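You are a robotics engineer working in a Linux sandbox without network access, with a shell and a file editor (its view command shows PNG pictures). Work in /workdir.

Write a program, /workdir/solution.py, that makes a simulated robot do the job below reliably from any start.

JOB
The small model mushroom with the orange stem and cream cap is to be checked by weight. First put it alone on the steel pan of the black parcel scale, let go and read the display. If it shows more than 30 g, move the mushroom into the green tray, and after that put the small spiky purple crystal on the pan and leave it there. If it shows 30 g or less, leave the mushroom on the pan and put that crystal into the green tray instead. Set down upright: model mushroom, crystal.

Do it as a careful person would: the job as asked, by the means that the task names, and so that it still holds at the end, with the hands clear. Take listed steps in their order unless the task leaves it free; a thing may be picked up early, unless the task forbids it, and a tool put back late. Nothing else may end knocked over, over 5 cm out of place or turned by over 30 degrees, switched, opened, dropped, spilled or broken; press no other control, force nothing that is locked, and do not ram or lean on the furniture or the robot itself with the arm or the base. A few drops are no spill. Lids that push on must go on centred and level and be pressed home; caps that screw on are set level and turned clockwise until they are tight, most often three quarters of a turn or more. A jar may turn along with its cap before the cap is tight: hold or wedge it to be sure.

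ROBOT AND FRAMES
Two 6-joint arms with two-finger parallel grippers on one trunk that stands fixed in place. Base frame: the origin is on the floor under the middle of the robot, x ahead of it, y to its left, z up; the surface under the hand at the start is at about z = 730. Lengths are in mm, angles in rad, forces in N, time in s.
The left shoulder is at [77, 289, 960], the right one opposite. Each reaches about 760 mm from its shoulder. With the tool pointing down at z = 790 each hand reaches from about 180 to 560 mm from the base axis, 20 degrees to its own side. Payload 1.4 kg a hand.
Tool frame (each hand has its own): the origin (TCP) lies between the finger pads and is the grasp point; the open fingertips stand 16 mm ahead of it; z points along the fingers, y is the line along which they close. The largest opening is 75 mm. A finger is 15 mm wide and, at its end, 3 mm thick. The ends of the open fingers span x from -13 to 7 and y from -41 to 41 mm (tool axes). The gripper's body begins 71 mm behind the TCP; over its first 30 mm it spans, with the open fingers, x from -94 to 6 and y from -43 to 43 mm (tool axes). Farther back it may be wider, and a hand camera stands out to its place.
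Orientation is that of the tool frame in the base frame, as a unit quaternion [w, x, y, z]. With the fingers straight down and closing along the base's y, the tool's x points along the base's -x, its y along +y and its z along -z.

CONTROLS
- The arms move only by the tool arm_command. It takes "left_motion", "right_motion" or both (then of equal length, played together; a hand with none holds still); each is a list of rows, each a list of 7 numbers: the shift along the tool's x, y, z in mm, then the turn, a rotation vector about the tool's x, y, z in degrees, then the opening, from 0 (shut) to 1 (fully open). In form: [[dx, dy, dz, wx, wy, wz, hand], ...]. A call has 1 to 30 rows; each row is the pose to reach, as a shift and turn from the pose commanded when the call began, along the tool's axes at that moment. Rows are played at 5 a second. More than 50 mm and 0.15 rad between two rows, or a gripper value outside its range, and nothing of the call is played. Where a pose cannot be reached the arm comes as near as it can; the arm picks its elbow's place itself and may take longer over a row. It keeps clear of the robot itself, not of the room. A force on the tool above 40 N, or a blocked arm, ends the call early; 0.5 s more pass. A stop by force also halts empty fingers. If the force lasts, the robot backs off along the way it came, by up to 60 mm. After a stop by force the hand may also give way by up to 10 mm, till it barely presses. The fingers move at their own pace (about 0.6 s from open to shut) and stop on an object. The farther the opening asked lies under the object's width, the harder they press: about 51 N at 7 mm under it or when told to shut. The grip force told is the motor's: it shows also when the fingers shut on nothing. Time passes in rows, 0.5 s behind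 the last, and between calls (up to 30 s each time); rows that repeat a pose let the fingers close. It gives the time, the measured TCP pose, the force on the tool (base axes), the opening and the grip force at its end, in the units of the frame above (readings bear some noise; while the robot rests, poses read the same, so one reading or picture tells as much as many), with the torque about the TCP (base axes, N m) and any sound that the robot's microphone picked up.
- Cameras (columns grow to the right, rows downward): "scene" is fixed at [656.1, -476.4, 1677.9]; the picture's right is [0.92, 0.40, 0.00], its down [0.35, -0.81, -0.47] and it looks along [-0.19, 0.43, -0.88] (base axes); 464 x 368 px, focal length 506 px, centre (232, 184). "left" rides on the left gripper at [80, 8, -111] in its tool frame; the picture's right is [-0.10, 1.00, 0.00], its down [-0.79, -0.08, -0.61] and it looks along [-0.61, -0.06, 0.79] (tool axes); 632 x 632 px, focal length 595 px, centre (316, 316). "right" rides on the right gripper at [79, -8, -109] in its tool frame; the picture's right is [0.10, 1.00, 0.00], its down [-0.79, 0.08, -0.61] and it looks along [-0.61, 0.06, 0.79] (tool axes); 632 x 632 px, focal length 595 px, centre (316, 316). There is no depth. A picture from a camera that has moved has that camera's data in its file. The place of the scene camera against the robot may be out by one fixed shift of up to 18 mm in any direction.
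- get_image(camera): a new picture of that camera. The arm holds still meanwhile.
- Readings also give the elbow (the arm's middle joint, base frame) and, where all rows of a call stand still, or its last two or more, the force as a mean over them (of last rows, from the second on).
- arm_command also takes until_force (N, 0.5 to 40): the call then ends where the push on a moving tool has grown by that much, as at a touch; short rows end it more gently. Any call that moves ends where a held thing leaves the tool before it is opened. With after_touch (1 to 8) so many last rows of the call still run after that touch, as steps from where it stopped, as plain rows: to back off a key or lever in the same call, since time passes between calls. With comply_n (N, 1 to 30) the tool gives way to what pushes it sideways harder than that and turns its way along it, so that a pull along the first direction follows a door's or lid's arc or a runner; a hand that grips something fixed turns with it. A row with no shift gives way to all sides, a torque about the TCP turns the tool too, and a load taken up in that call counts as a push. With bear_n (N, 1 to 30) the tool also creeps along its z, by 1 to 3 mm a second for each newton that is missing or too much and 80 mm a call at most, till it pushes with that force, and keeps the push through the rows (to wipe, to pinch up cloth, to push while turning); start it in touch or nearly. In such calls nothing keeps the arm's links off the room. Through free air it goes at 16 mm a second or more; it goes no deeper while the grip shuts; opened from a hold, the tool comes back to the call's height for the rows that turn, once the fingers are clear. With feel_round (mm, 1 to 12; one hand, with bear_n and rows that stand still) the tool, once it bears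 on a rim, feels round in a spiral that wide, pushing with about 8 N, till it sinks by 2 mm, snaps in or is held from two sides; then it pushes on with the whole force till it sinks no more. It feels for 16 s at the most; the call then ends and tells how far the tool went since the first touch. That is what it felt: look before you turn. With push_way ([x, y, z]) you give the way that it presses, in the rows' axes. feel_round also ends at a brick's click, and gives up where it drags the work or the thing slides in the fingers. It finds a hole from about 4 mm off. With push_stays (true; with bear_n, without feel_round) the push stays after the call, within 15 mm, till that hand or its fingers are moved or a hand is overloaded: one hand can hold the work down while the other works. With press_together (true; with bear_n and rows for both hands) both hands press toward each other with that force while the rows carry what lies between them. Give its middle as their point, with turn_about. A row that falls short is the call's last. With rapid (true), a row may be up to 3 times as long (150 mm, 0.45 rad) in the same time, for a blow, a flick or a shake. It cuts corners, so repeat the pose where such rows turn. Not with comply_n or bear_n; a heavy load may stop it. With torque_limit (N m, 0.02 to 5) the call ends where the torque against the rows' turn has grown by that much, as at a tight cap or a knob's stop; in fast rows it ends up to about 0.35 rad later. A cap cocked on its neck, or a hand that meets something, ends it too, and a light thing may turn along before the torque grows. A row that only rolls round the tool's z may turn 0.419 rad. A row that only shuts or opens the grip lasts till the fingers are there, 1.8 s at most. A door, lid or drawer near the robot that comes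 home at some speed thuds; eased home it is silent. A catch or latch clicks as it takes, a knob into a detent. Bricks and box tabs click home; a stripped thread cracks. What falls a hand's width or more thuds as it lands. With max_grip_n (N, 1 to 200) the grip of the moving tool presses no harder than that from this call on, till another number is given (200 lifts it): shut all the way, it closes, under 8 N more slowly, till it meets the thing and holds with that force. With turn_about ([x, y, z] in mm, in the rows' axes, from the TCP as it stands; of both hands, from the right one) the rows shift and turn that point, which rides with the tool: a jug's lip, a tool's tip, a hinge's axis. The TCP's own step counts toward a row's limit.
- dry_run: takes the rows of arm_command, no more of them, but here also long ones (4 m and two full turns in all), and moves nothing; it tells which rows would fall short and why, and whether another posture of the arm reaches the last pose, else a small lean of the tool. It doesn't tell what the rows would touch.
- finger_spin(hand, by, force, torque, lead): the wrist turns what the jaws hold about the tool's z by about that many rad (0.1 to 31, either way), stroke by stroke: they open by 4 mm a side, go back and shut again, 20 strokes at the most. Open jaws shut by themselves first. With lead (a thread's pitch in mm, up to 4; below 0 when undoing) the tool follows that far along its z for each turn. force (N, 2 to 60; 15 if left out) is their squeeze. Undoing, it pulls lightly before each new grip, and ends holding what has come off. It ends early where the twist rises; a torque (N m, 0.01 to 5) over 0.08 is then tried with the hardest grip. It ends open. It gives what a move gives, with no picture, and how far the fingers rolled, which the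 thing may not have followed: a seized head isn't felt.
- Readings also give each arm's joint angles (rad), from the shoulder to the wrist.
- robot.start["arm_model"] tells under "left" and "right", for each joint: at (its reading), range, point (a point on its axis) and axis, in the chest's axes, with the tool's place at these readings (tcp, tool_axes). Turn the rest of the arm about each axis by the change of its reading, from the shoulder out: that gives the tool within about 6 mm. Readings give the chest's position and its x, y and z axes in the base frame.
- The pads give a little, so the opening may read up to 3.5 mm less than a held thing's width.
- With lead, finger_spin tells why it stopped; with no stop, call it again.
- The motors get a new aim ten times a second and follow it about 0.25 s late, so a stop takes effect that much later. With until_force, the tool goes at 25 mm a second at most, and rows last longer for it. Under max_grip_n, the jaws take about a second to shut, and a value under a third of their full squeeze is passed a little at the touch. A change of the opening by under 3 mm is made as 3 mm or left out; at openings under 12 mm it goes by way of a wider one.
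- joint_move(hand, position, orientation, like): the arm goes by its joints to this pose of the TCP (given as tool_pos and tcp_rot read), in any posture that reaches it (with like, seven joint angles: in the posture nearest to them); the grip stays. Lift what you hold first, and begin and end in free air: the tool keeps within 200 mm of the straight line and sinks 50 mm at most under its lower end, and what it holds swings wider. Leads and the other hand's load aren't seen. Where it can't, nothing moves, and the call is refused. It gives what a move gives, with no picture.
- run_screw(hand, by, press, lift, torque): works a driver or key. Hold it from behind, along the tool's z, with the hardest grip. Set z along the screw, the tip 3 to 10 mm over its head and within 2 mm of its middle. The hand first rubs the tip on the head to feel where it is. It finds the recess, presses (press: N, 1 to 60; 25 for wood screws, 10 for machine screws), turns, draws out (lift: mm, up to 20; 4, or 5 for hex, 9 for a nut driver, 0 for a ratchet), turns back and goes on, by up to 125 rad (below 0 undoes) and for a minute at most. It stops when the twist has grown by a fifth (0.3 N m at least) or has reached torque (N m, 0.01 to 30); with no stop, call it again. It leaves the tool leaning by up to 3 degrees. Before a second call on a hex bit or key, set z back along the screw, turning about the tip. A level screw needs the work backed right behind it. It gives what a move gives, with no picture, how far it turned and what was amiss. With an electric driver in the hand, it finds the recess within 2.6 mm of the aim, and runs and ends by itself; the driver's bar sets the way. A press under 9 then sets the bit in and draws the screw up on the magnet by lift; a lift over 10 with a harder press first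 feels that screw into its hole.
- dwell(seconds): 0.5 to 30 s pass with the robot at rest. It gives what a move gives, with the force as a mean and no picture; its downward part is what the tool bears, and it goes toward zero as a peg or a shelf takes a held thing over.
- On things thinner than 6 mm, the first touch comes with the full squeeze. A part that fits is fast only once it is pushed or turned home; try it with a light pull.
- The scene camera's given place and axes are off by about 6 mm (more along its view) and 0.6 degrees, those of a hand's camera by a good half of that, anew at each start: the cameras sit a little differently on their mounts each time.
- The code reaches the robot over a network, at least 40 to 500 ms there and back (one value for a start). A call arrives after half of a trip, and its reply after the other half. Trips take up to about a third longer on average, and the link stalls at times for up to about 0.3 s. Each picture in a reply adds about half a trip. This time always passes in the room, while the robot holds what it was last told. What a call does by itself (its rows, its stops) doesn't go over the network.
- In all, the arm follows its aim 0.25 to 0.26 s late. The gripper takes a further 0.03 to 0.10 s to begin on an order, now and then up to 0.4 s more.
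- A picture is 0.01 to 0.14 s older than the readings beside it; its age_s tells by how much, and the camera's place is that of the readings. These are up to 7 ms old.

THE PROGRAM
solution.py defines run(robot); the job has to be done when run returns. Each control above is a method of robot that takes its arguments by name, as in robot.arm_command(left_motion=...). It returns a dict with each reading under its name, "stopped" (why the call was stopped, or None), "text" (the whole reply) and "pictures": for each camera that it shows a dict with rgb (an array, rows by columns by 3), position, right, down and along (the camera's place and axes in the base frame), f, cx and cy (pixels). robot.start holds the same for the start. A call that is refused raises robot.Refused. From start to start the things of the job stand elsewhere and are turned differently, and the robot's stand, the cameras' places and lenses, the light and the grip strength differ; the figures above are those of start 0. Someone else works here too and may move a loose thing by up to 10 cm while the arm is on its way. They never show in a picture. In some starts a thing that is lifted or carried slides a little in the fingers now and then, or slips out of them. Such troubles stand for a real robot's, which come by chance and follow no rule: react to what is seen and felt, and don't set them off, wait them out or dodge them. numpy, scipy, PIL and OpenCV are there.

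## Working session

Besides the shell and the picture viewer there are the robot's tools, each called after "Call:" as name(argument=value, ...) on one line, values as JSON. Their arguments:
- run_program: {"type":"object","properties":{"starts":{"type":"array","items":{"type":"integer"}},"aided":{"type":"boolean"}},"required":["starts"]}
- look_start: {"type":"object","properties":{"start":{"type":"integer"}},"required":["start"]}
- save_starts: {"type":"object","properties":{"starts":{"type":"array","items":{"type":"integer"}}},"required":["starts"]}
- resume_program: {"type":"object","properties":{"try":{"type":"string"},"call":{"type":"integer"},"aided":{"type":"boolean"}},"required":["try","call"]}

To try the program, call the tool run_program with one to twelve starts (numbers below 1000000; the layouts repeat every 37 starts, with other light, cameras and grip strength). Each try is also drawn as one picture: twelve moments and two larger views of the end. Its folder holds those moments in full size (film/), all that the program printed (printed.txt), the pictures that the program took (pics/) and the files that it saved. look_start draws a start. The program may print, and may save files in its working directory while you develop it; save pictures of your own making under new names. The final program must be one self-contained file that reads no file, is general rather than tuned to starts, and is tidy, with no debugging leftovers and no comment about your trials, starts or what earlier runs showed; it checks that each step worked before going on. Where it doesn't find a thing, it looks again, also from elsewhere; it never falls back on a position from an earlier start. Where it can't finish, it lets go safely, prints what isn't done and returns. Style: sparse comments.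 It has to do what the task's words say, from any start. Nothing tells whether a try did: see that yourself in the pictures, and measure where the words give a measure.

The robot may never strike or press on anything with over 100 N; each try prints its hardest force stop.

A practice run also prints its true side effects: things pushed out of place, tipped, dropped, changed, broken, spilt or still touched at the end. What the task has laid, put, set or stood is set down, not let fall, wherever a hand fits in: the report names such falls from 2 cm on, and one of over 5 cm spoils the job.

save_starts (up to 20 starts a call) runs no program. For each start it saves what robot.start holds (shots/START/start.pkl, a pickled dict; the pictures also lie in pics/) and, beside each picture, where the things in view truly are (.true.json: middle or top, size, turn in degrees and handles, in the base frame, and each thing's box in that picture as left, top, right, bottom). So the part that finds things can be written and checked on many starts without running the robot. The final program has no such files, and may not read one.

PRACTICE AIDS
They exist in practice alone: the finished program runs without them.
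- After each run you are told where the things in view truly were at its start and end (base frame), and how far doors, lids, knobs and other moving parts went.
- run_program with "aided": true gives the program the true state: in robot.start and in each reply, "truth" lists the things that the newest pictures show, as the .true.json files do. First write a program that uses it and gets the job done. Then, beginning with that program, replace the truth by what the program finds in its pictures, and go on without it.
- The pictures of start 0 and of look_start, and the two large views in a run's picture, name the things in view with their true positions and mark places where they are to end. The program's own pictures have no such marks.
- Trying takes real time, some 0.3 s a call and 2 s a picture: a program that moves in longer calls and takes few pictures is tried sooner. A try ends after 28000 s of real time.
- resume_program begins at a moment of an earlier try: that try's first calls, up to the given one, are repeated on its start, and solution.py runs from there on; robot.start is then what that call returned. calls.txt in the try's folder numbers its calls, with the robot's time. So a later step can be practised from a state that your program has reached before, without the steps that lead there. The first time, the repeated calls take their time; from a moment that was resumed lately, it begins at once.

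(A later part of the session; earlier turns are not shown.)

Call:
run_program(starts=[481,483,485,487,489,491,493,495,497,499,501,502])

```text
start 481: the program ran to its end; ended at 240 s after 144 calls; force stops 0; side effects: none; picture: runs/067_start481/film.png
truly, at the start (base frame, mm): model mushroom middle [561.0, -276.0, 761.0], turned -101.0 degrees; parcel scale pan top [468.0, 40.0, 748.0], turned -90.0 degrees; finished parts tray middle [679.0, 85.0, 740.0], turned 4.0 degrees; model crystal middle [602.0, -152.0, 751.0], turned 125.0 degrees; ring diorama middle [450.0, -415.0, 829.0], turned -142.0 degrees; parcel scale tare button middle [364.0, -15.0, 749.0], slid to -0.0 (shut 0.0, open 2.0); model cat middle [369.0, -318.0, 750.0], turned -126.0 degrees; parcel scale middle [450.0, 40.0, 739.0], turned -90.0 degrees; model turtle middle [386.0, -258.0, 738.0], turned -121.0 degrees; model frog middle [450.0, -210.0, 745.0], turned -142.0 degrees
truly, at the end (base frame, mm): model mushroom middle [680.0, 83.0, 765.0], turned 4.0 degrees; parcel scale pan top [468.0, 40.0, 748.0], turned -90.0 degrees; finished parts tray middle [679.0, 85.0, 740.0], turned 4.0 degrees; model crystal middle [464.0, 38.0, 769.0], turned -175.0 degrees; ring diorama middle [450.0, -415.0, 829.0], turned -142.0 degrees; model cat middle [369.0, -318.0, 750.0], turned -126.0 degrees; model turtle middle [386.0, -258.0, 738.0], turned -121.0 degrees; model frog middle [450.0, -210.0, 745.0], turned -142.0 degrees
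truly, parts that move: parcel scale tare button slides from 0 (shut) to 2 (open) mm: -0 at the start, -0 to -0 on the way, -0 at the end; first jointed lizard sixth link turns from -30 (shut) to 30 (open) degrees: -14 at the start, -14 to -14 on the way, -14 at the end; first jointed lizard fifth link turns from -30 (shut) to 30 (open) degrees: -22 at the start, -22 to -22 on the way, -22 at the end; first jointed lizard fourth link turns from -30 (shut) to 30 (open) degrees: -16 at the start, -16 to -16 on the way, -16 at the end; first jointed lizard third link turns from -30 (shut) to 30 (open) degrees: 8 at the start, 8 to 8 on the way, 8 at the end; first jointed lizard second link turns from -30 (shut) to 30 (open) degrees: 18 at the start, 18 to 18 on the way, 18 at the end; first jointed lizard first link turns from -30 (shut) to 30 (open) degrees: 14 at the start, 14 to 14 on the way, 14 at the end; second jointed lizard sixth link turns from -30 (shut) to 30 (open) degrees: -14 at the start, -14 to -14 on the way, -14 at the end
The display shows 55 g.
Trying again: the crystal is not where it was.
Done.

start 483: the program ran to its end; ended at 165 s after 126 calls; force stops 0; side effects: none; picture: runs/067_start483/film.png
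truly, at the start (base frame, mm): model mushroom middle [527.0, -200.0, 761.0], turned 128.0 degrees; parcel scale pan top [468.0, 90.0, 748.0], turned -90.0 degrees; finished parts tray middle [666.0, 160.0, 740.0], turned 46.0 degrees; model crystal middle [501.0, -38.0, 751.0], turned -23.0 degrees; ring diorama middle [450.0, -365.0, 829.0], turned -142.0 degrees; parcel scale tare button middle [364.0, 35.0, 749.0], slid to -0.0 (shut 0.0, open 2.0); parcel scale middle [450.0, 90.0, 739.0], turned -90.0 degrees; model cat middle [370.0, -268.0, 750.0], turned -126.0 degrees; model turtle middle [386.0, -208.0, 738.0], turned -121.0 degrees; model penguin middle [385.0, -150.0, 747.0], turned -144.0 degrees; model frog middle [450.0, -160.0, 745.0], turned -142.0 degrees; first jointed lizard sixth link middle [610.0, -248.0, 735.0], turned to -14.0 degrees (shut -30.0, open 30.0); second jointed lizard sixth link middle [645.0, -280.0, 735.0], turned to -14.0 degrees (shut -30.0, open 30.0)
truly, at the end (base frame, mm): model mushroom middle [667.0, 158.0, 765.0], turned -101.0 degrees; parcel scale pan top [468.0, 90.0, 748.0], turned -90.0 degrees; finished parts tray middle [666.0, 160.0, 740.0], turned 46.0 degrees; model crystal middle [463.0, 95.0, 769.0], turned -15.0 degrees; ring diorama middle [450.0, -365.0, 829.0], turned -142.0 degrees; model cat middle [370.0, -268.0, 750.0], turned -126.0 degrees; model turtle middle [386.0, -208.0, 738.0], turned -121.0 degrees; model penguin middle [385.0, -150.0, 747.0], turned -144.0 degrees
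truly, parts that move: parcel scale tare button slides from 0 (shut) to 2 (open) mm: -0 at the start, -0 to -0 on the way, -0 at the end; first jointed lizard sixth link turns from -30 (shut) to 30 (open) degrees: -14 at the start, -14 to -14 on the way, -14 at the end; second jointed lizard sixth link turns from -30 (shut) to 30 (open) degrees: -14 at the start, -14 to -14 on the way, -14 at the end; first jointed lizard fifth link turns from -30 (shut) to 30 (open) degrees: -22 at the start, -22 to -22 on the way, -22 at the end; first jointed lizard fourth link turns from -30 (shut) to 30 (open) degrees: -16 at the start, -16 to -16 on the way, -16 at the end; first jointed lizard third link turns from -30 (shut) to 30 (open) degrees: 8 at the start, 8 to 8 on the way, 8 at the end; first jointed lizard second link turns from -30 (shut) to 30 (open) degrees: 18 at the start, 18 to 18 on the way, 18 at the end; first jointed lizard first link turns from -30 (shut) to 30 (open) degrees: 14 at the start, 14 to 14 on the way, 14 at the end
The display shows 55 g.
Done.

start 485: the program ran to its end; ended at 215 s after 136 calls; force stops 0; side effects: none; picture: runs/067_start485/film.png
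truly, at the start (base frame, mm): model mushroom middle [505.0, -232.0, 761.0], turned -160.0 degrees; parcel scale pan top [418.0, 90.0, 748.0], turned -90.0 degrees; finished parts tray middle [621.0, 33.0, 740.0], turned 134.0 degrees; model crystal middle [470.0, -121.0, 751.0], turned -19.0 degrees; ring diorama middle [400.0, -365.0, 829.0], turned -142.0 degrees; parcel scale tare button middle [314.0, 35.0, 749.0], slid to -0.0 (shut 0.0, open 2.0); parcel scale middle [400.0, 90.0, 739.0], turned -90.0 degrees; model cat middle [319.0, -268.0, 750.0], turned -126.0 degrees; model penguin middle [335.0, -150.0, 747.0], turned -144.0 degrees; model turtle middle [336.0, -208.0, 738.0], turned -121.0 degrees; model frog middle [400.0, -160.0, 745.0], turned -142.0 degrees; first jointed lizard sixth link middle [560.0, -248.0, 735.0], turned to -14.0 degrees (shut -30.0, open 30.0); second jointed lizard sixth link middle [595.0, -280.0, 735.0], turned to -14.0 degrees (shut -30.0, open 30.0); second jointed lizard fifth link middle [622.0, -279.0, 735.0], turned to -22.0 degrees (shut -30.0, open 30.0)
truly, at the end (base frame, mm): model mushroom middle [626.0, 33.0, 765.0], turned -86.0 degrees; parcel scale pan top [418.0, 90.0, 748.0], turned -90.0 degrees; finished parts tray middle [621.0, 33.0, 740.0], turned 134.0 degrees; model crystal middle [418.0, 90.0, 769.0], turned 5.0 degrees; ring diorama middle [400.0, -365.0, 829.0], turned -142.0 degrees; model cat middle [319.0, -268.0, 750.0], turned -126.0 degrees; model turtle middle [336.0, -208.0, 738.0], turned -121.0 degrees; model penguin middle [335.0, -150.0, 747.0], turned -144.0 degrees; model frog middle [400.0, -160.0, 745.0], turned -142.0 degrees
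truly, parts that move: parcel scale tare button slides from 0 (shut) to 2 (open) mm: -0 at the start, -0 to -0 on the way, -0 at the end; first jointed lizard sixth link turns from -30 (shut) to 30 (open) degrees: -14 at the start, -14 to -14 on the way, -14 at the end; second jointed lizard sixth link turns from -30 (shut) to 30 (open) degrees: -14 at the start, -14 to -14 on the way, -14 at the end; second jointed lizard fifth link turns from -30 (shut) to 30 (open) degrees: -22 at the start, -22 to -22 on the way, -22 at the end; first jointed lizard fifth link turns from -30 (shut) to 30 (open) degrees: -22 at the start, -22 to -22 on the way, -22 at the end; first jointed lizard fourth link turns from -30 (shut) to 30 (open) degrees: -16 at the start, -16 to -16 on the way, -16 at the end; first jointed lizard third link turns from -30 (shut) to 30 (open) degrees: 8 at the start, 8 to 8 on the way, 8 at the end; first jointed lizard second link turns from -30 (shut) to 30 (open) degrees: 18 at the start, 18 to 18 on the way, 18 at the end
The display shows 55 g.
Done.

start 487: the program ran to its end; ended at 198 s after 133 calls; force stops 0; side effects: none; picture: runs/067_start487/film.png
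truly, at the start (base frame, mm): model mushroom middle [566.0, -160.0, 761.0], turned 62.0 degrees; parcel scale pan top [468.0, 140.0, 748.0], turned -90.0 degrees; finished parts tray middle [702.0, 152.0, 740.0], turned 68.0 degrees; model crystal middle [446.0, -36.0, 751.0], turned -18.0 degrees; parcel scale tare button middle [364.0, 85.0, 749.0], slid to -0.0 (shut 0.0, open 2.0); parcel scale middle [450.0, 140.0, 739.0], turned -90.0 degrees; ring diorama middle [450.0, -315.0, 829.0], turned -142.0 degrees; model penguin middle [385.0, -100.0, 747.0], turned -144.0 degrees; model cat middle [369.0, -218.0, 750.0], turned -126.0 degrees; model frog middle [450.0, -110.0, 745.0], turned -142.0 degrees; model turtle middle [386.0, -158.0, 738.0], turned -121.0 degrees
truly, at the end (base frame, mm): model mushroom middle [706.0, 152.0, 765.0], turned 145.0 degrees; parcel scale pan top [468.0, 140.0, 748.0], turned -90.0 degrees; finished parts tray middle [702.0, 152.0, 740.0], turned 68.0 degrees; model crystal middle [469.0, 142.0, 769.0], turned 1.0 degrees; ring diorama middle [450.0, -315.0, 829.0], turned -142.0 degrees; model cat middle [369.0, -218.0, 750.0], turned -126.0 degrees; model turtle middle [386.0, -158.0, 738.0], turned -121.0 degrees
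truly, parts that move: parcel scale tare button slides from 0 (shut) to 2 (open) mm: -0 at the start, -0 to -0 on the way, -0 at the end; first jointed lizard sixth link turns from -30 (shut) to 30 (open) degrees: -14 at the start, -14 to -14 on the way, -14 at the end; first jointed lizard fifth link turns from -30 (shut) to 30 (open) degrees: -22 at the start, -22 to -22 on the way, -22 at the end; first jointed lizard fourth link turns from -30 (shut) to 30 (open) degrees: -16 at the start, -16 to -16 on the way, -16 at the end; first jointed lizard third link turns from -30 (shut) to 30 (open) degrees: 8 at the start, 8 to 8 on the way, 8 at the end; second jointed lizard sixth link turns from -30 (shut) to 30 (open) degrees: -14 at the start, -14 to -14 on the way, -14 at the end; first jointed lizard second link turns from -30 (shut) to 30 (open) degrees: 18 at the start, 18 to 18 on the way, 18 at the end; second jointed lizard fifth link turns from -30 (shut) to 30 (open) degrees: -22 at the start, -22 to -22 on the way, -22 at the end
The display shows 55 g.
Done.

start 489: the program ran to its end; ended at 204 s after 153 calls; force stops 0; side effects: none; picture: runs/067_start489/film.png
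truly, at the start (base frame, mm): model mushroom middle [414.0, -227.0, 761.0], turned -105.0 degrees; parcel scale pan top [418.0, 90.0, 748.0], turned -90.0 degrees; finished parts tray middle [583.0, -5.0, 740.0], turned 90.0 degrees; model crystal middle [329.0, -82.0, 751.0], turned 135.0 degrees; parcel scale tare button middle [314.0, 35.0, 749.0], slid to -0.0 (shut 0.0, open 2.0); parcel scale middle [400.0, 90.0, 739.0], turned -90.0 degrees; ring diorama middle [400.0, -365.0, 829.0], turned -142.0 degrees; model penguin middle [335.0, -150.0, 747.0], turned -144.0 degrees; model cat middle [319.0, -268.0, 750.0], turned -126.0 degrees; model frog middle [400.0, -160.0, 745.0], turned -142.0 degrees; model turtle middle [336.0, -208.0, 738.0], turned -121.0 degrees
truly, at the end (base frame, mm): model mushroom middle [589.0, -5.0, 765.0], turned -45.0 degrees; parcel scale pan top [418.0, 90.0, 748.0], turned -90.0 degrees; finished parts tray middle [583.0, -5.0, 740.0], turned 90.0 degrees; model crystal middle [407.0, 100.0, 769.0], turned 162.0 degrees; ring diorama middle [400.0, -365.0, 829.0], turned -142.0 degrees; model cat middle [319.0, -268.0, 750.0], turned -126.0 degrees; model turtle middle [336.0, -208.0, 738.0], turned -121.0 degrees; model penguin middle [335.0, -150.0, 747.0], turned -144.0 degrees; model frog middle [400.0, -160.0, 745.0], turned -142.0 degrees
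truly, parts that move: parcel scale tare button slides from 0 (shut) to 2 (open) mm: -0 at the start, -0 to -0 on the way, -0 at the end; first jointed lizard sixth link turns from -30 (shut) to 30 (open) degrees: -14 at the start, -14 to -14 on the way, -14 at the end; first jointed lizard fifth link turns from -30 (shut) to 30 (open) degrees: -22 at the start, -22 to -22 on the way, -22 at the end; first jointed lizard fourth link turns from -30 (shut) to 30 (open) degrees: -16 at the start, -16 to -16 on the way, -16 at the end; first jointed lizard third link turns from -30 (shut) to 30 (open) degrees: 8 at the start, 8 to 8 on the way, 8 at the end; first jointed lizard second link turns from -30 (shut) to 30 (open) degrees: 18 at the start, 18 to 18 on the way, 18 at the end; second jointed lizard sixth link turns from -30 (shut) to 30 (open) degrees: -14 at the start, -14 to -14 on the way, -14 at the end; second jointed lizard fifth link turns from -30 (shut) to 30 (open) degrees: -22 at the start, -22 to -22 on the way, -22 at the end
The display shows 55 g.
Trying again: the mushroom is not where it was.
Done.

start 491: the program ran to its end; ended at 182 s after 142 calls; force stops 0; side effects: none; picture: runs/067_start491/film.png
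truly, at the start (base frame, mm): model mushroom middle [542.0, -294.0, 761.0], turned -83.0 degrees; parcel scale pan top [418.0, 90.0, 748.0], turned -90.0 degrees; finished parts tray middle [636.0, 25.0, 740.0], turned 3.0 degrees; model crystal middle [450.0, -71.0, 751.0], turned 130.0 degrees; parcel scale tare button middle [314.0, 35.0, 749.0], slid to -0.0 (shut 0.0, open 2.0); parcel scale middle [400.0, 90.0, 739.0], turned -90.0 degrees; ring diorama middle [400.0, -365.0, 829.0], turned -142.0 degrees; model penguin middle [335.0, -150.0, 747.0], turned -144.0 degrees; model frog middle [400.0, -160.0, 745.0], turned -142.0 degrees; model cat middle [319.0, -268.0, 750.0], turned -126.0 degrees; model turtle middle [336.0, -208.0, 738.0], turned -121.0 degrees; second jointed lizard sixth link middle [595.0, -280.0, 735.0], turned to -14.0 degrees (shut -30.0, open 30.0); first jointed lizard sixth link middle [560.0, -248.0, 735.0], turned to -14.0 degrees (shut -30.0, open 30.0)
truly, at the end (base frame, mm): model mushroom middle [641.0, 23.0, 765.0], turned 0.0 degrees; parcel scale pan top [418.0, 90.0, 748.0], turned -90.0 degrees; finished parts tray middle [636.0, 25.0, 740.0], turned 3.0 degrees; model crystal middle [424.0, 90.0, 769.0], turned 148.0 degrees; ring diorama middle [400.0, -365.0, 829.0], turned -142.0 degrees; model cat middle [319.0, -268.0, 750.0], turned -126.0 degrees; model turtle middle [336.0, -208.0, 738.0], turned -121.0 degrees; model penguin middle [335.0, -150.0, 747.0], turned -144.0 degrees
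truly, parts that move: parcel scale tare button slides from 0 (shut) to 2 (open) mm: -0 at the start, -0 to -0 on the way, -0 at the end; second jointed lizard sixth link turns from -30 (shut) to 30 (open) degrees: -14 at the start, -14 to -14 on the way, -14 at the end; first jointed lizard sixth link turns from -30 (shut) to 30 (open) degrees: -14 at the start, -14 to -14 on the way, -14 at the end; first jointed lizard first link turns from -30 (shut) to 30 (open) degrees: 14 at the start, 14 to 14 on the way, 14 at the end; first jointed lizard second link turns from -30 (shut) to 30 (open) degrees: 18 at the start, 18 to 18 on the way, 18 at the end; first jointed lizard third link turns from -30 (shut) to 30 (open) degrees: 8 at the start, 8 to 8 on the way, 8 at the end; first jointed lizard fifth link turns from -30 (shut) to 30 (open) degrees: -22 at the start, -22 to -22 on the way, -22 at the end; first jointed lizard fourth link turns from -30 (shut) to 30 (open) degrees: -16 at the start, -16 to -16 on the way, -16 at the end
The display shows 55 g.
Done.

start 493: the simulator could not run this start; take another

start 495: the program ran to its end; ended at 208 s after 132 calls; force stops 0; side effects: none; picture: runs/067_start495/film.png
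truly, at the start (base frame, mm): model mushroom middle [522.0, -160.0, 761.0], turned -107.0 degrees; parcel scale pan top [468.0, 90.0, 748.0], turned -90.0 degrees; finished parts tray middle [695.0, 152.0, 740.0], turned 90.0 degrees; model crystal middle [510.0, -67.0, 751.0], turned -166.0 degrees; ring diorama middle [450.0, -365.0, 829.0], turned -142.0 degrees; parcel scale tare button middle [364.0, 35.0, 749.0], slid to -0.0 (shut 0.0, open 2.0); parcel scale middle [450.0, 90.0, 739.0], turned -90.0 degrees; model cat middle [369.0, -268.0, 750.0], turned -126.0 degrees; model turtle middle [386.0, -208.0, 738.0], turned -121.0 degrees; model penguin middle [385.0, -150.0, 747.0], turned -144.0 degrees; model frog middle [450.0, -160.0, 745.0], turned -142.0 degrees
truly, at the end (base frame, mm): model mushroom middle [699.0, 153.0, 765.0], turned -34.0 degrees; parcel scale pan top [468.0, 90.0, 748.0], turned -90.0 degrees; finished parts tray middle [695.0, 152.0, 740.0], turned 90.0 degrees; model crystal middle [476.0, 90.0, 769.0], turned -155.0 degrees; ring diorama middle [450.0, -365.0, 829.0], turned -142.0 degrees; model cat middle [369.0, -268.0, 750.0], turned -126.0 degrees; model turtle middle [386.0, -208.0, 738.0], turned -121.0 degrees
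truly, parts that move: parcel scale tare button slides from 0 (shut) to 2 (open) mm: -0 at the start, -0 to -0 on the way, -0 at the end; first jointed lizard sixth link turns from -30 (shut) to 30 (open) degrees: -14 at the start, -14 to -14 on the way, -14 at the end; first jointed lizard fifth link turns from -30 (shut) to 30 (open) degrees: -22 at the start, -22 to -22 on the way, -22 at the end; first jointed lizard fourth link turns from -30 (shut) to 30 (open) degrees: -16 at the start, -16 to -16 on the way, -16 at the end; second jointed lizard sixth link turns from -30 (shut) to 30 (open) degrees: -14 at the start, -14 to -14 on the way, -14 at the end; first jointed lizard third link turns from -30 (shut) to 30 (open) degrees: 8 at the start, 8 to 8 on the way, 8 at the end; first jointed lizard second link turns from -30 (shut) to 30 (open) degrees: 18 at the start, 18 to 18 on the way, 18 at the end; second jointed lizard fifth link turns from -30 (shut) to 30 (open) degrees: -22 at the start, -22 to -22 on the way, -22 at the end
Trying again: the mushroom is not where it was.
The display shows 55 g.
Done.

start 497: the program ran to its end; ended at 173 s after 141 calls; force stops 0; side effects: none; picture: runs/067_start497/film.png
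truly, at the start (base frame, mm): model mushroom middle [478.0, -169.0, 761.0], turned 2.0 degrees; parcel scale pan top [418.0, 90.0, 748.0], turned -90.0 degrees; finished parts tray middle [654.0, 87.0, 740.0], turned -72.0 degrees; model crystal middle [392.0, -87.0, 751.0], turned 39.0 degrees; ring diorama middle [400.0, -365.0, 829.0], turned -142.0 degrees; parcel scale tare button middle [314.0, 35.0, 749.0], slid to -0.0 (shut 0.0, open 2.0); parcel scale middle [400.0, 90.0, 739.0], turned -90.0 degrees; model cat middle [319.0, -268.0, 750.0], turned -126.0 degrees; model turtle middle [336.0, -208.0, 738.0], turned -121.0 degrees; model penguin middle [335.0, -150.0, 747.0], turned -144.0 degrees; model frog middle [400.0, -160.0, 745.0], turned -142.0 degrees; first jointed lizard sixth link middle [560.0, -248.0, 735.0], turned to -14.0 degrees (shut -30.0, open 30.0)
truly, at the end (base frame, mm): model mushroom middle [657.0, 86.0, 765.0], turned 42.0 degrees; parcel scale pan top [418.0, 90.0, 748.0], turned -90.0 degrees; finished parts tray middle [654.0, 87.0, 740.0], turned -72.0 degrees; model crystal middle [427.0, 87.0, 769.0], turned 59.0 degrees; ring diorama middle [400.0, -365.0, 829.0], turned -142.0 degrees; model cat middle [319.0, -268.0, 750.0], turned -126.0 degrees; model turtle middle [336.0, -208.0, 738.0], turned -121.0 degrees; model penguin middle [335.0, -150.0, 747.0], turned -144.0 degrees
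truly, parts that move: parcel scale tare button slides from 0 (shut) to 2 (open) mm: -0 at the start, -0 to -0 on the way, -0 at the end; first jointed lizard sixth link turns from -30 (shut) to 30 (open) degrees: -14 at the start, -14 to -14 on the way, -14 at the end; first jointed lizard fifth link turns from -30 (shut) to 30 (open) degrees: -22 at the start, -22 to -22 on the way, -22 at the end; first jointed lizard fourth link turns from -30 (shut) to 30 (open) degrees: -16 at the start, -16 to -16 on the way, -16 at the end; second jointed lizard sixth link turns from -30 (shut) to 30 (open) degrees: -14 at the start, -14 to -14 on the way, -14 at the end; first jointed lizard third link turns from -30 (shut) to 30 (open) degrees: 8 at the start, 8 to 8 on the way, 8 at the end; first jointed lizard second link turns from -30 (shut) to 30 (open) degrees: 18 at the start, 18 to 18 on the way, 18 at the end; second jointed lizard fifth link turns from -30 (shut) to 30 (open) degrees: -22 at the start, -22 to -22 on the way, -22 at the end
The display shows 55 g.
Done.

start 499: the program ran to its end; ended at 164 s after 128 calls; force stops 0; side effects: none; picture: runs/067_start499/film.png
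truly, at the start (base frame, mm): model mushroom middle [532.0, -269.0, 761.0], turned -105.0 degrees; parcel scale pan top [468.0, 40.0, 748.0], turned -90.0 degrees; finished parts tray middle [681.0, -18.0, 740.0], turned -14.0 degrees; model crystal middle [489.0, -135.0, 751.0], turned -45.0 degrees; ring diorama middle [450.0, -415.0, 829.0], turned -142.0 degrees; parcel scale tare button middle [364.0, -15.0, 749.0], slid to -0.0 (shut 0.0, open 2.0); parcel scale middle [450.0, 40.0, 739.0], turned -90.0 degrees; model cat middle [369.0, -318.0, 750.0], turned -126.0 degrees; model turtle middle [386.0, -258.0, 738.0], turned -121.0 degrees; model penguin middle [385.0, -200.0, 747.0], turned -144.0 degrees; model frog middle [450.0, -210.0, 745.0], turned -142.0 degrees
truly, at the end (base frame, mm): model mushroom middle [667.0, -15.0, 765.0], turned 17.0 degrees; parcel scale pan top [468.0, 40.0, 748.0], turned -90.0 degrees; finished parts tray middle [681.0, -18.0, 740.0], turned -14.0 degrees; model crystal middle [473.0, 40.0, 769.0], turned -25.0 degrees; ring diorama middle [450.0, -415.0, 829.0], turned -142.0 degrees; model cat middle [369.0, -318.0, 750.0], turned -126.0 degrees; model turtle middle [386.0, -258.0, 738.0], turned -121.0 degrees; model penguin middle [385.0, -200.0, 747.0], turned -144.0 degrees; model frog middle [450.0, -210.0, 745.0], turned -142.0 degrees
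truly, parts that move: parcel scale tare button slides from 0 (shut) to 2 (open) mm: -0 at the start, -0 to -0 on the way, -0 at the end; first jointed lizard sixth link turns from -30 (shut) to 30 (open) degrees: -14 at the start, -14 to -14 on the way, -14 at the end; first jointed lizard fifth link turns from -30 (shut) to 30 (open) degrees: -22 at the start, -22 to -22 on the way, -22 at the end; first jointed lizard fourth link turns from -30 (shut) to 30 (open) degrees: -16 at the start, -16 to -16 on the way, -16 at the end; first jointed lizard third link turns from -30 (shut) to 30 (open) degrees: 8 at the start, 8 to 8 on the way, 8 at the end; first jointed lizard second link turns from -30 (shut) to 30 (open) degrees: 18 at the start, 18 to 18 on the way, 18 at the end; second jointed lizard sixth link turns from -30 (shut) to 30 (open) degrees: -14 at the start, -14 to -14 on the way, -14 at the end; first jointed lizard first link turns from -30 (shut) to 30 (open) degrees: 14 at the start, 14 to 14 on the way, 14 at the end
The display shows 55 g.
Done.

start 501: the program ran to its end; ended at 205 s after 138 calls; force stops 0; side effects: none; picture: runs/067_start501/film.png
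truly, at the start (base frame, mm): model mushroom middle [607.0, -135.0, 761.0], turned 14.0 degrees; parcel scale pan top [468.0, 140.0, 748.0], turned -90.0 degrees; finished parts tray middle [702.0, 200.0, 740.0], turned -7.0 degrees; model crystal middle [589.0, -28.0, 751.0], turned 104.0 degrees; parcel scale tare button middle [364.0, 85.0, 749.0], slid to -0.0 (shut 0.0, open 2.0); parcel scale middle [450.0, 140.0, 739.0], turned -90.0 degrees; ring diorama middle [450.0, -315.0, 829.0], turned -142.0 degrees; model cat middle [369.0, -218.0, 750.0], turned -126.0 degrees; model penguin middle [385.0, -100.0, 747.0], turned -144.0 degrees; model frog middle [450.0, -110.0, 745.0], turned -142.0 degrees; model turtle middle [386.0, -158.0, 738.0], turned -121.0 degrees; first jointed lizard sixth link middle [610.0, -198.0, 735.0], turned to -14.0 degrees (shut -30.0, open 30.0); second jointed lizard sixth link middle [645.0, -230.0, 735.0], turned to -14.0 degrees (shut -30.0, open 30.0)
truly, at the end (base frame, mm): model mushroom middle [690.0, 201.0, 765.0], turned 70.0 degrees; parcel scale pan top [468.0, 140.0, 748.0], turned -90.0 degrees; finished parts tray middle [702.0, 200.0, 740.0], turned -7.0 degrees; model crystal middle [467.0, 143.0, 769.0], turned 100.0 degrees; ring diorama middle [450.0, -315.0, 829.0], turned -142.0 degrees; model cat middle [369.0, -218.0, 750.0], turned -126.0 degrees; model turtle middle [386.0, -158.0, 738.0], turned -121.0 degrees
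truly, parts that move: parcel scale tare button slides from 0 (shut) to 2 (open) mm: -0 at the start, -0 to -0 on the way, -0 at the end; first jointed lizard sixth link turns from -30 (shut) to 30 (open) degrees: -14 at the start, -14 to -14 on the way, -14 at the end; second jointed lizard sixth link turns from -30 (shut) to 30 (open) degrees: -14 at the start, -14 to -14 on the way, -14 at the end; first jointed lizard fifth link turns from -30 (shut) to 30 (open) degrees: -22 at the start, -22 to -22 on the way, -22 at the end; first jointed lizard fourth link turns from -30 (shut) to 30 (open) degrees: -16 at the start, -16 to -16 on the way, -16 at the end; first jointed lizard third link turns from -30 (shut) to 30 (open) degrees: 8 at the start, 8 to 8 on the way, 8 at the end; first jointed lizard second link turns from -30 (shut) to 30 (open) degrees: 18 at the start, 18 to 18 on the way, 18 at the end; first jointed lizard first link turns from -30 (shut) to 30 (open) degrees: 14 at the start, 14 to 14 on the way, 14 at the end
The display shows 55 g.
Done.

start 502: the program ran to its end; ended at 215 s after 137 calls; force stops 0; side effects: none; picture: runs/067_start502/film.png
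truly, at the start (base frame, mm): model mushroom middle [539.0, -78.0, 761.0], turned -153.0 degrees; parcel scale pan top [468.0, 140.0, 748.0], turned -90.0 degrees; finished parts tray middle [653.0, 210.0, 740.0], turned 96.0 degrees; model crystal middle [464.0, -12.0, 751.0], turned 12.0 degrees; parcel scale tare button middle [364.0, 85.0, 749.0], slid to -0.0 (shut 0.0, open 2.0); ring diorama middle [450.0, -315.0, 829.0], turned -142.0 degrees; parcel scale middle [450.0, 140.0, 739.0], turned -90.0 degrees; model cat middle [370.0, -218.0, 750.0], turned -126.0 degrees; model penguin middle [385.0, -100.0, 747.0], turned -144.0 degrees; model turtle middle [386.0, -158.0, 738.0], turned -121.0 degrees; model frog middle [450.0, -110.0, 745.0], turned -142.0 degrees
truly, at the end (base frame, mm): model mushroom middle [654.0, 210.0, 765.0], turned -132.0 degrees; parcel scale pan top [468.0, 140.0, 748.0], turned -90.0 degrees; finished parts tray middle [653.0, 210.0, 740.0], turned 96.0 degrees; model crystal middle [478.0, 140.0, 769.0], turned 62.0 degrees; ring diorama middle [450.0, -315.0, 829.0], turned -142.0 degrees; model cat middle [370.0, -218.0, 750.0], turned -126.0 degrees
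truly, parts that move: parcel scale tare button slides from 0 (shut) to 2 (open) mm: -0 at the start, -0 to -0 on the way, -0 at the end; first jointed lizard sixth link turns from -30 (shut) to 30 (open) degrees: -14 at the start, -14 to -14 on the way, -14 at the end; first jointed lizard fifth link turns from -30 (shut) to 30 (open) degrees: -22 at the start, -22 to -22 on the way, -22 at the end; first jointed lizard fourth link turns from -30 (shut) to 30 (open) degrees: -16 at the start, -16 to -16 on the way, -16 at the end; first jointed lizard third link turns from -30 (shut) to 30 (open) degrees: 8 at the start, 8 to 8 on the way, 8 at the end; first jointed lizard second link turns from -30 (shut) to 30 (open) degrees: 18 at the start, 18 to 18 on the way, 18 at the end; second jointed lizard sixth link turns from -30 (shut) to 30 (open) degrees: -14 at the start, -14 to -14 on the way, -14 at the end; second jointed lizard fifth link turns from -30 (shut) to 30 (open) degrees: -22 at the start, -22 to -22 on the way, -22 at the end
The display shows 55 g.
Trying again: the crystal is not where it was.
Done.
```

```bash
cd /workdir && cmp solution.py dev/final_067.py && echo same && wc solution.py
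```

```text
same
 1709  9723 82040 solution.py
```

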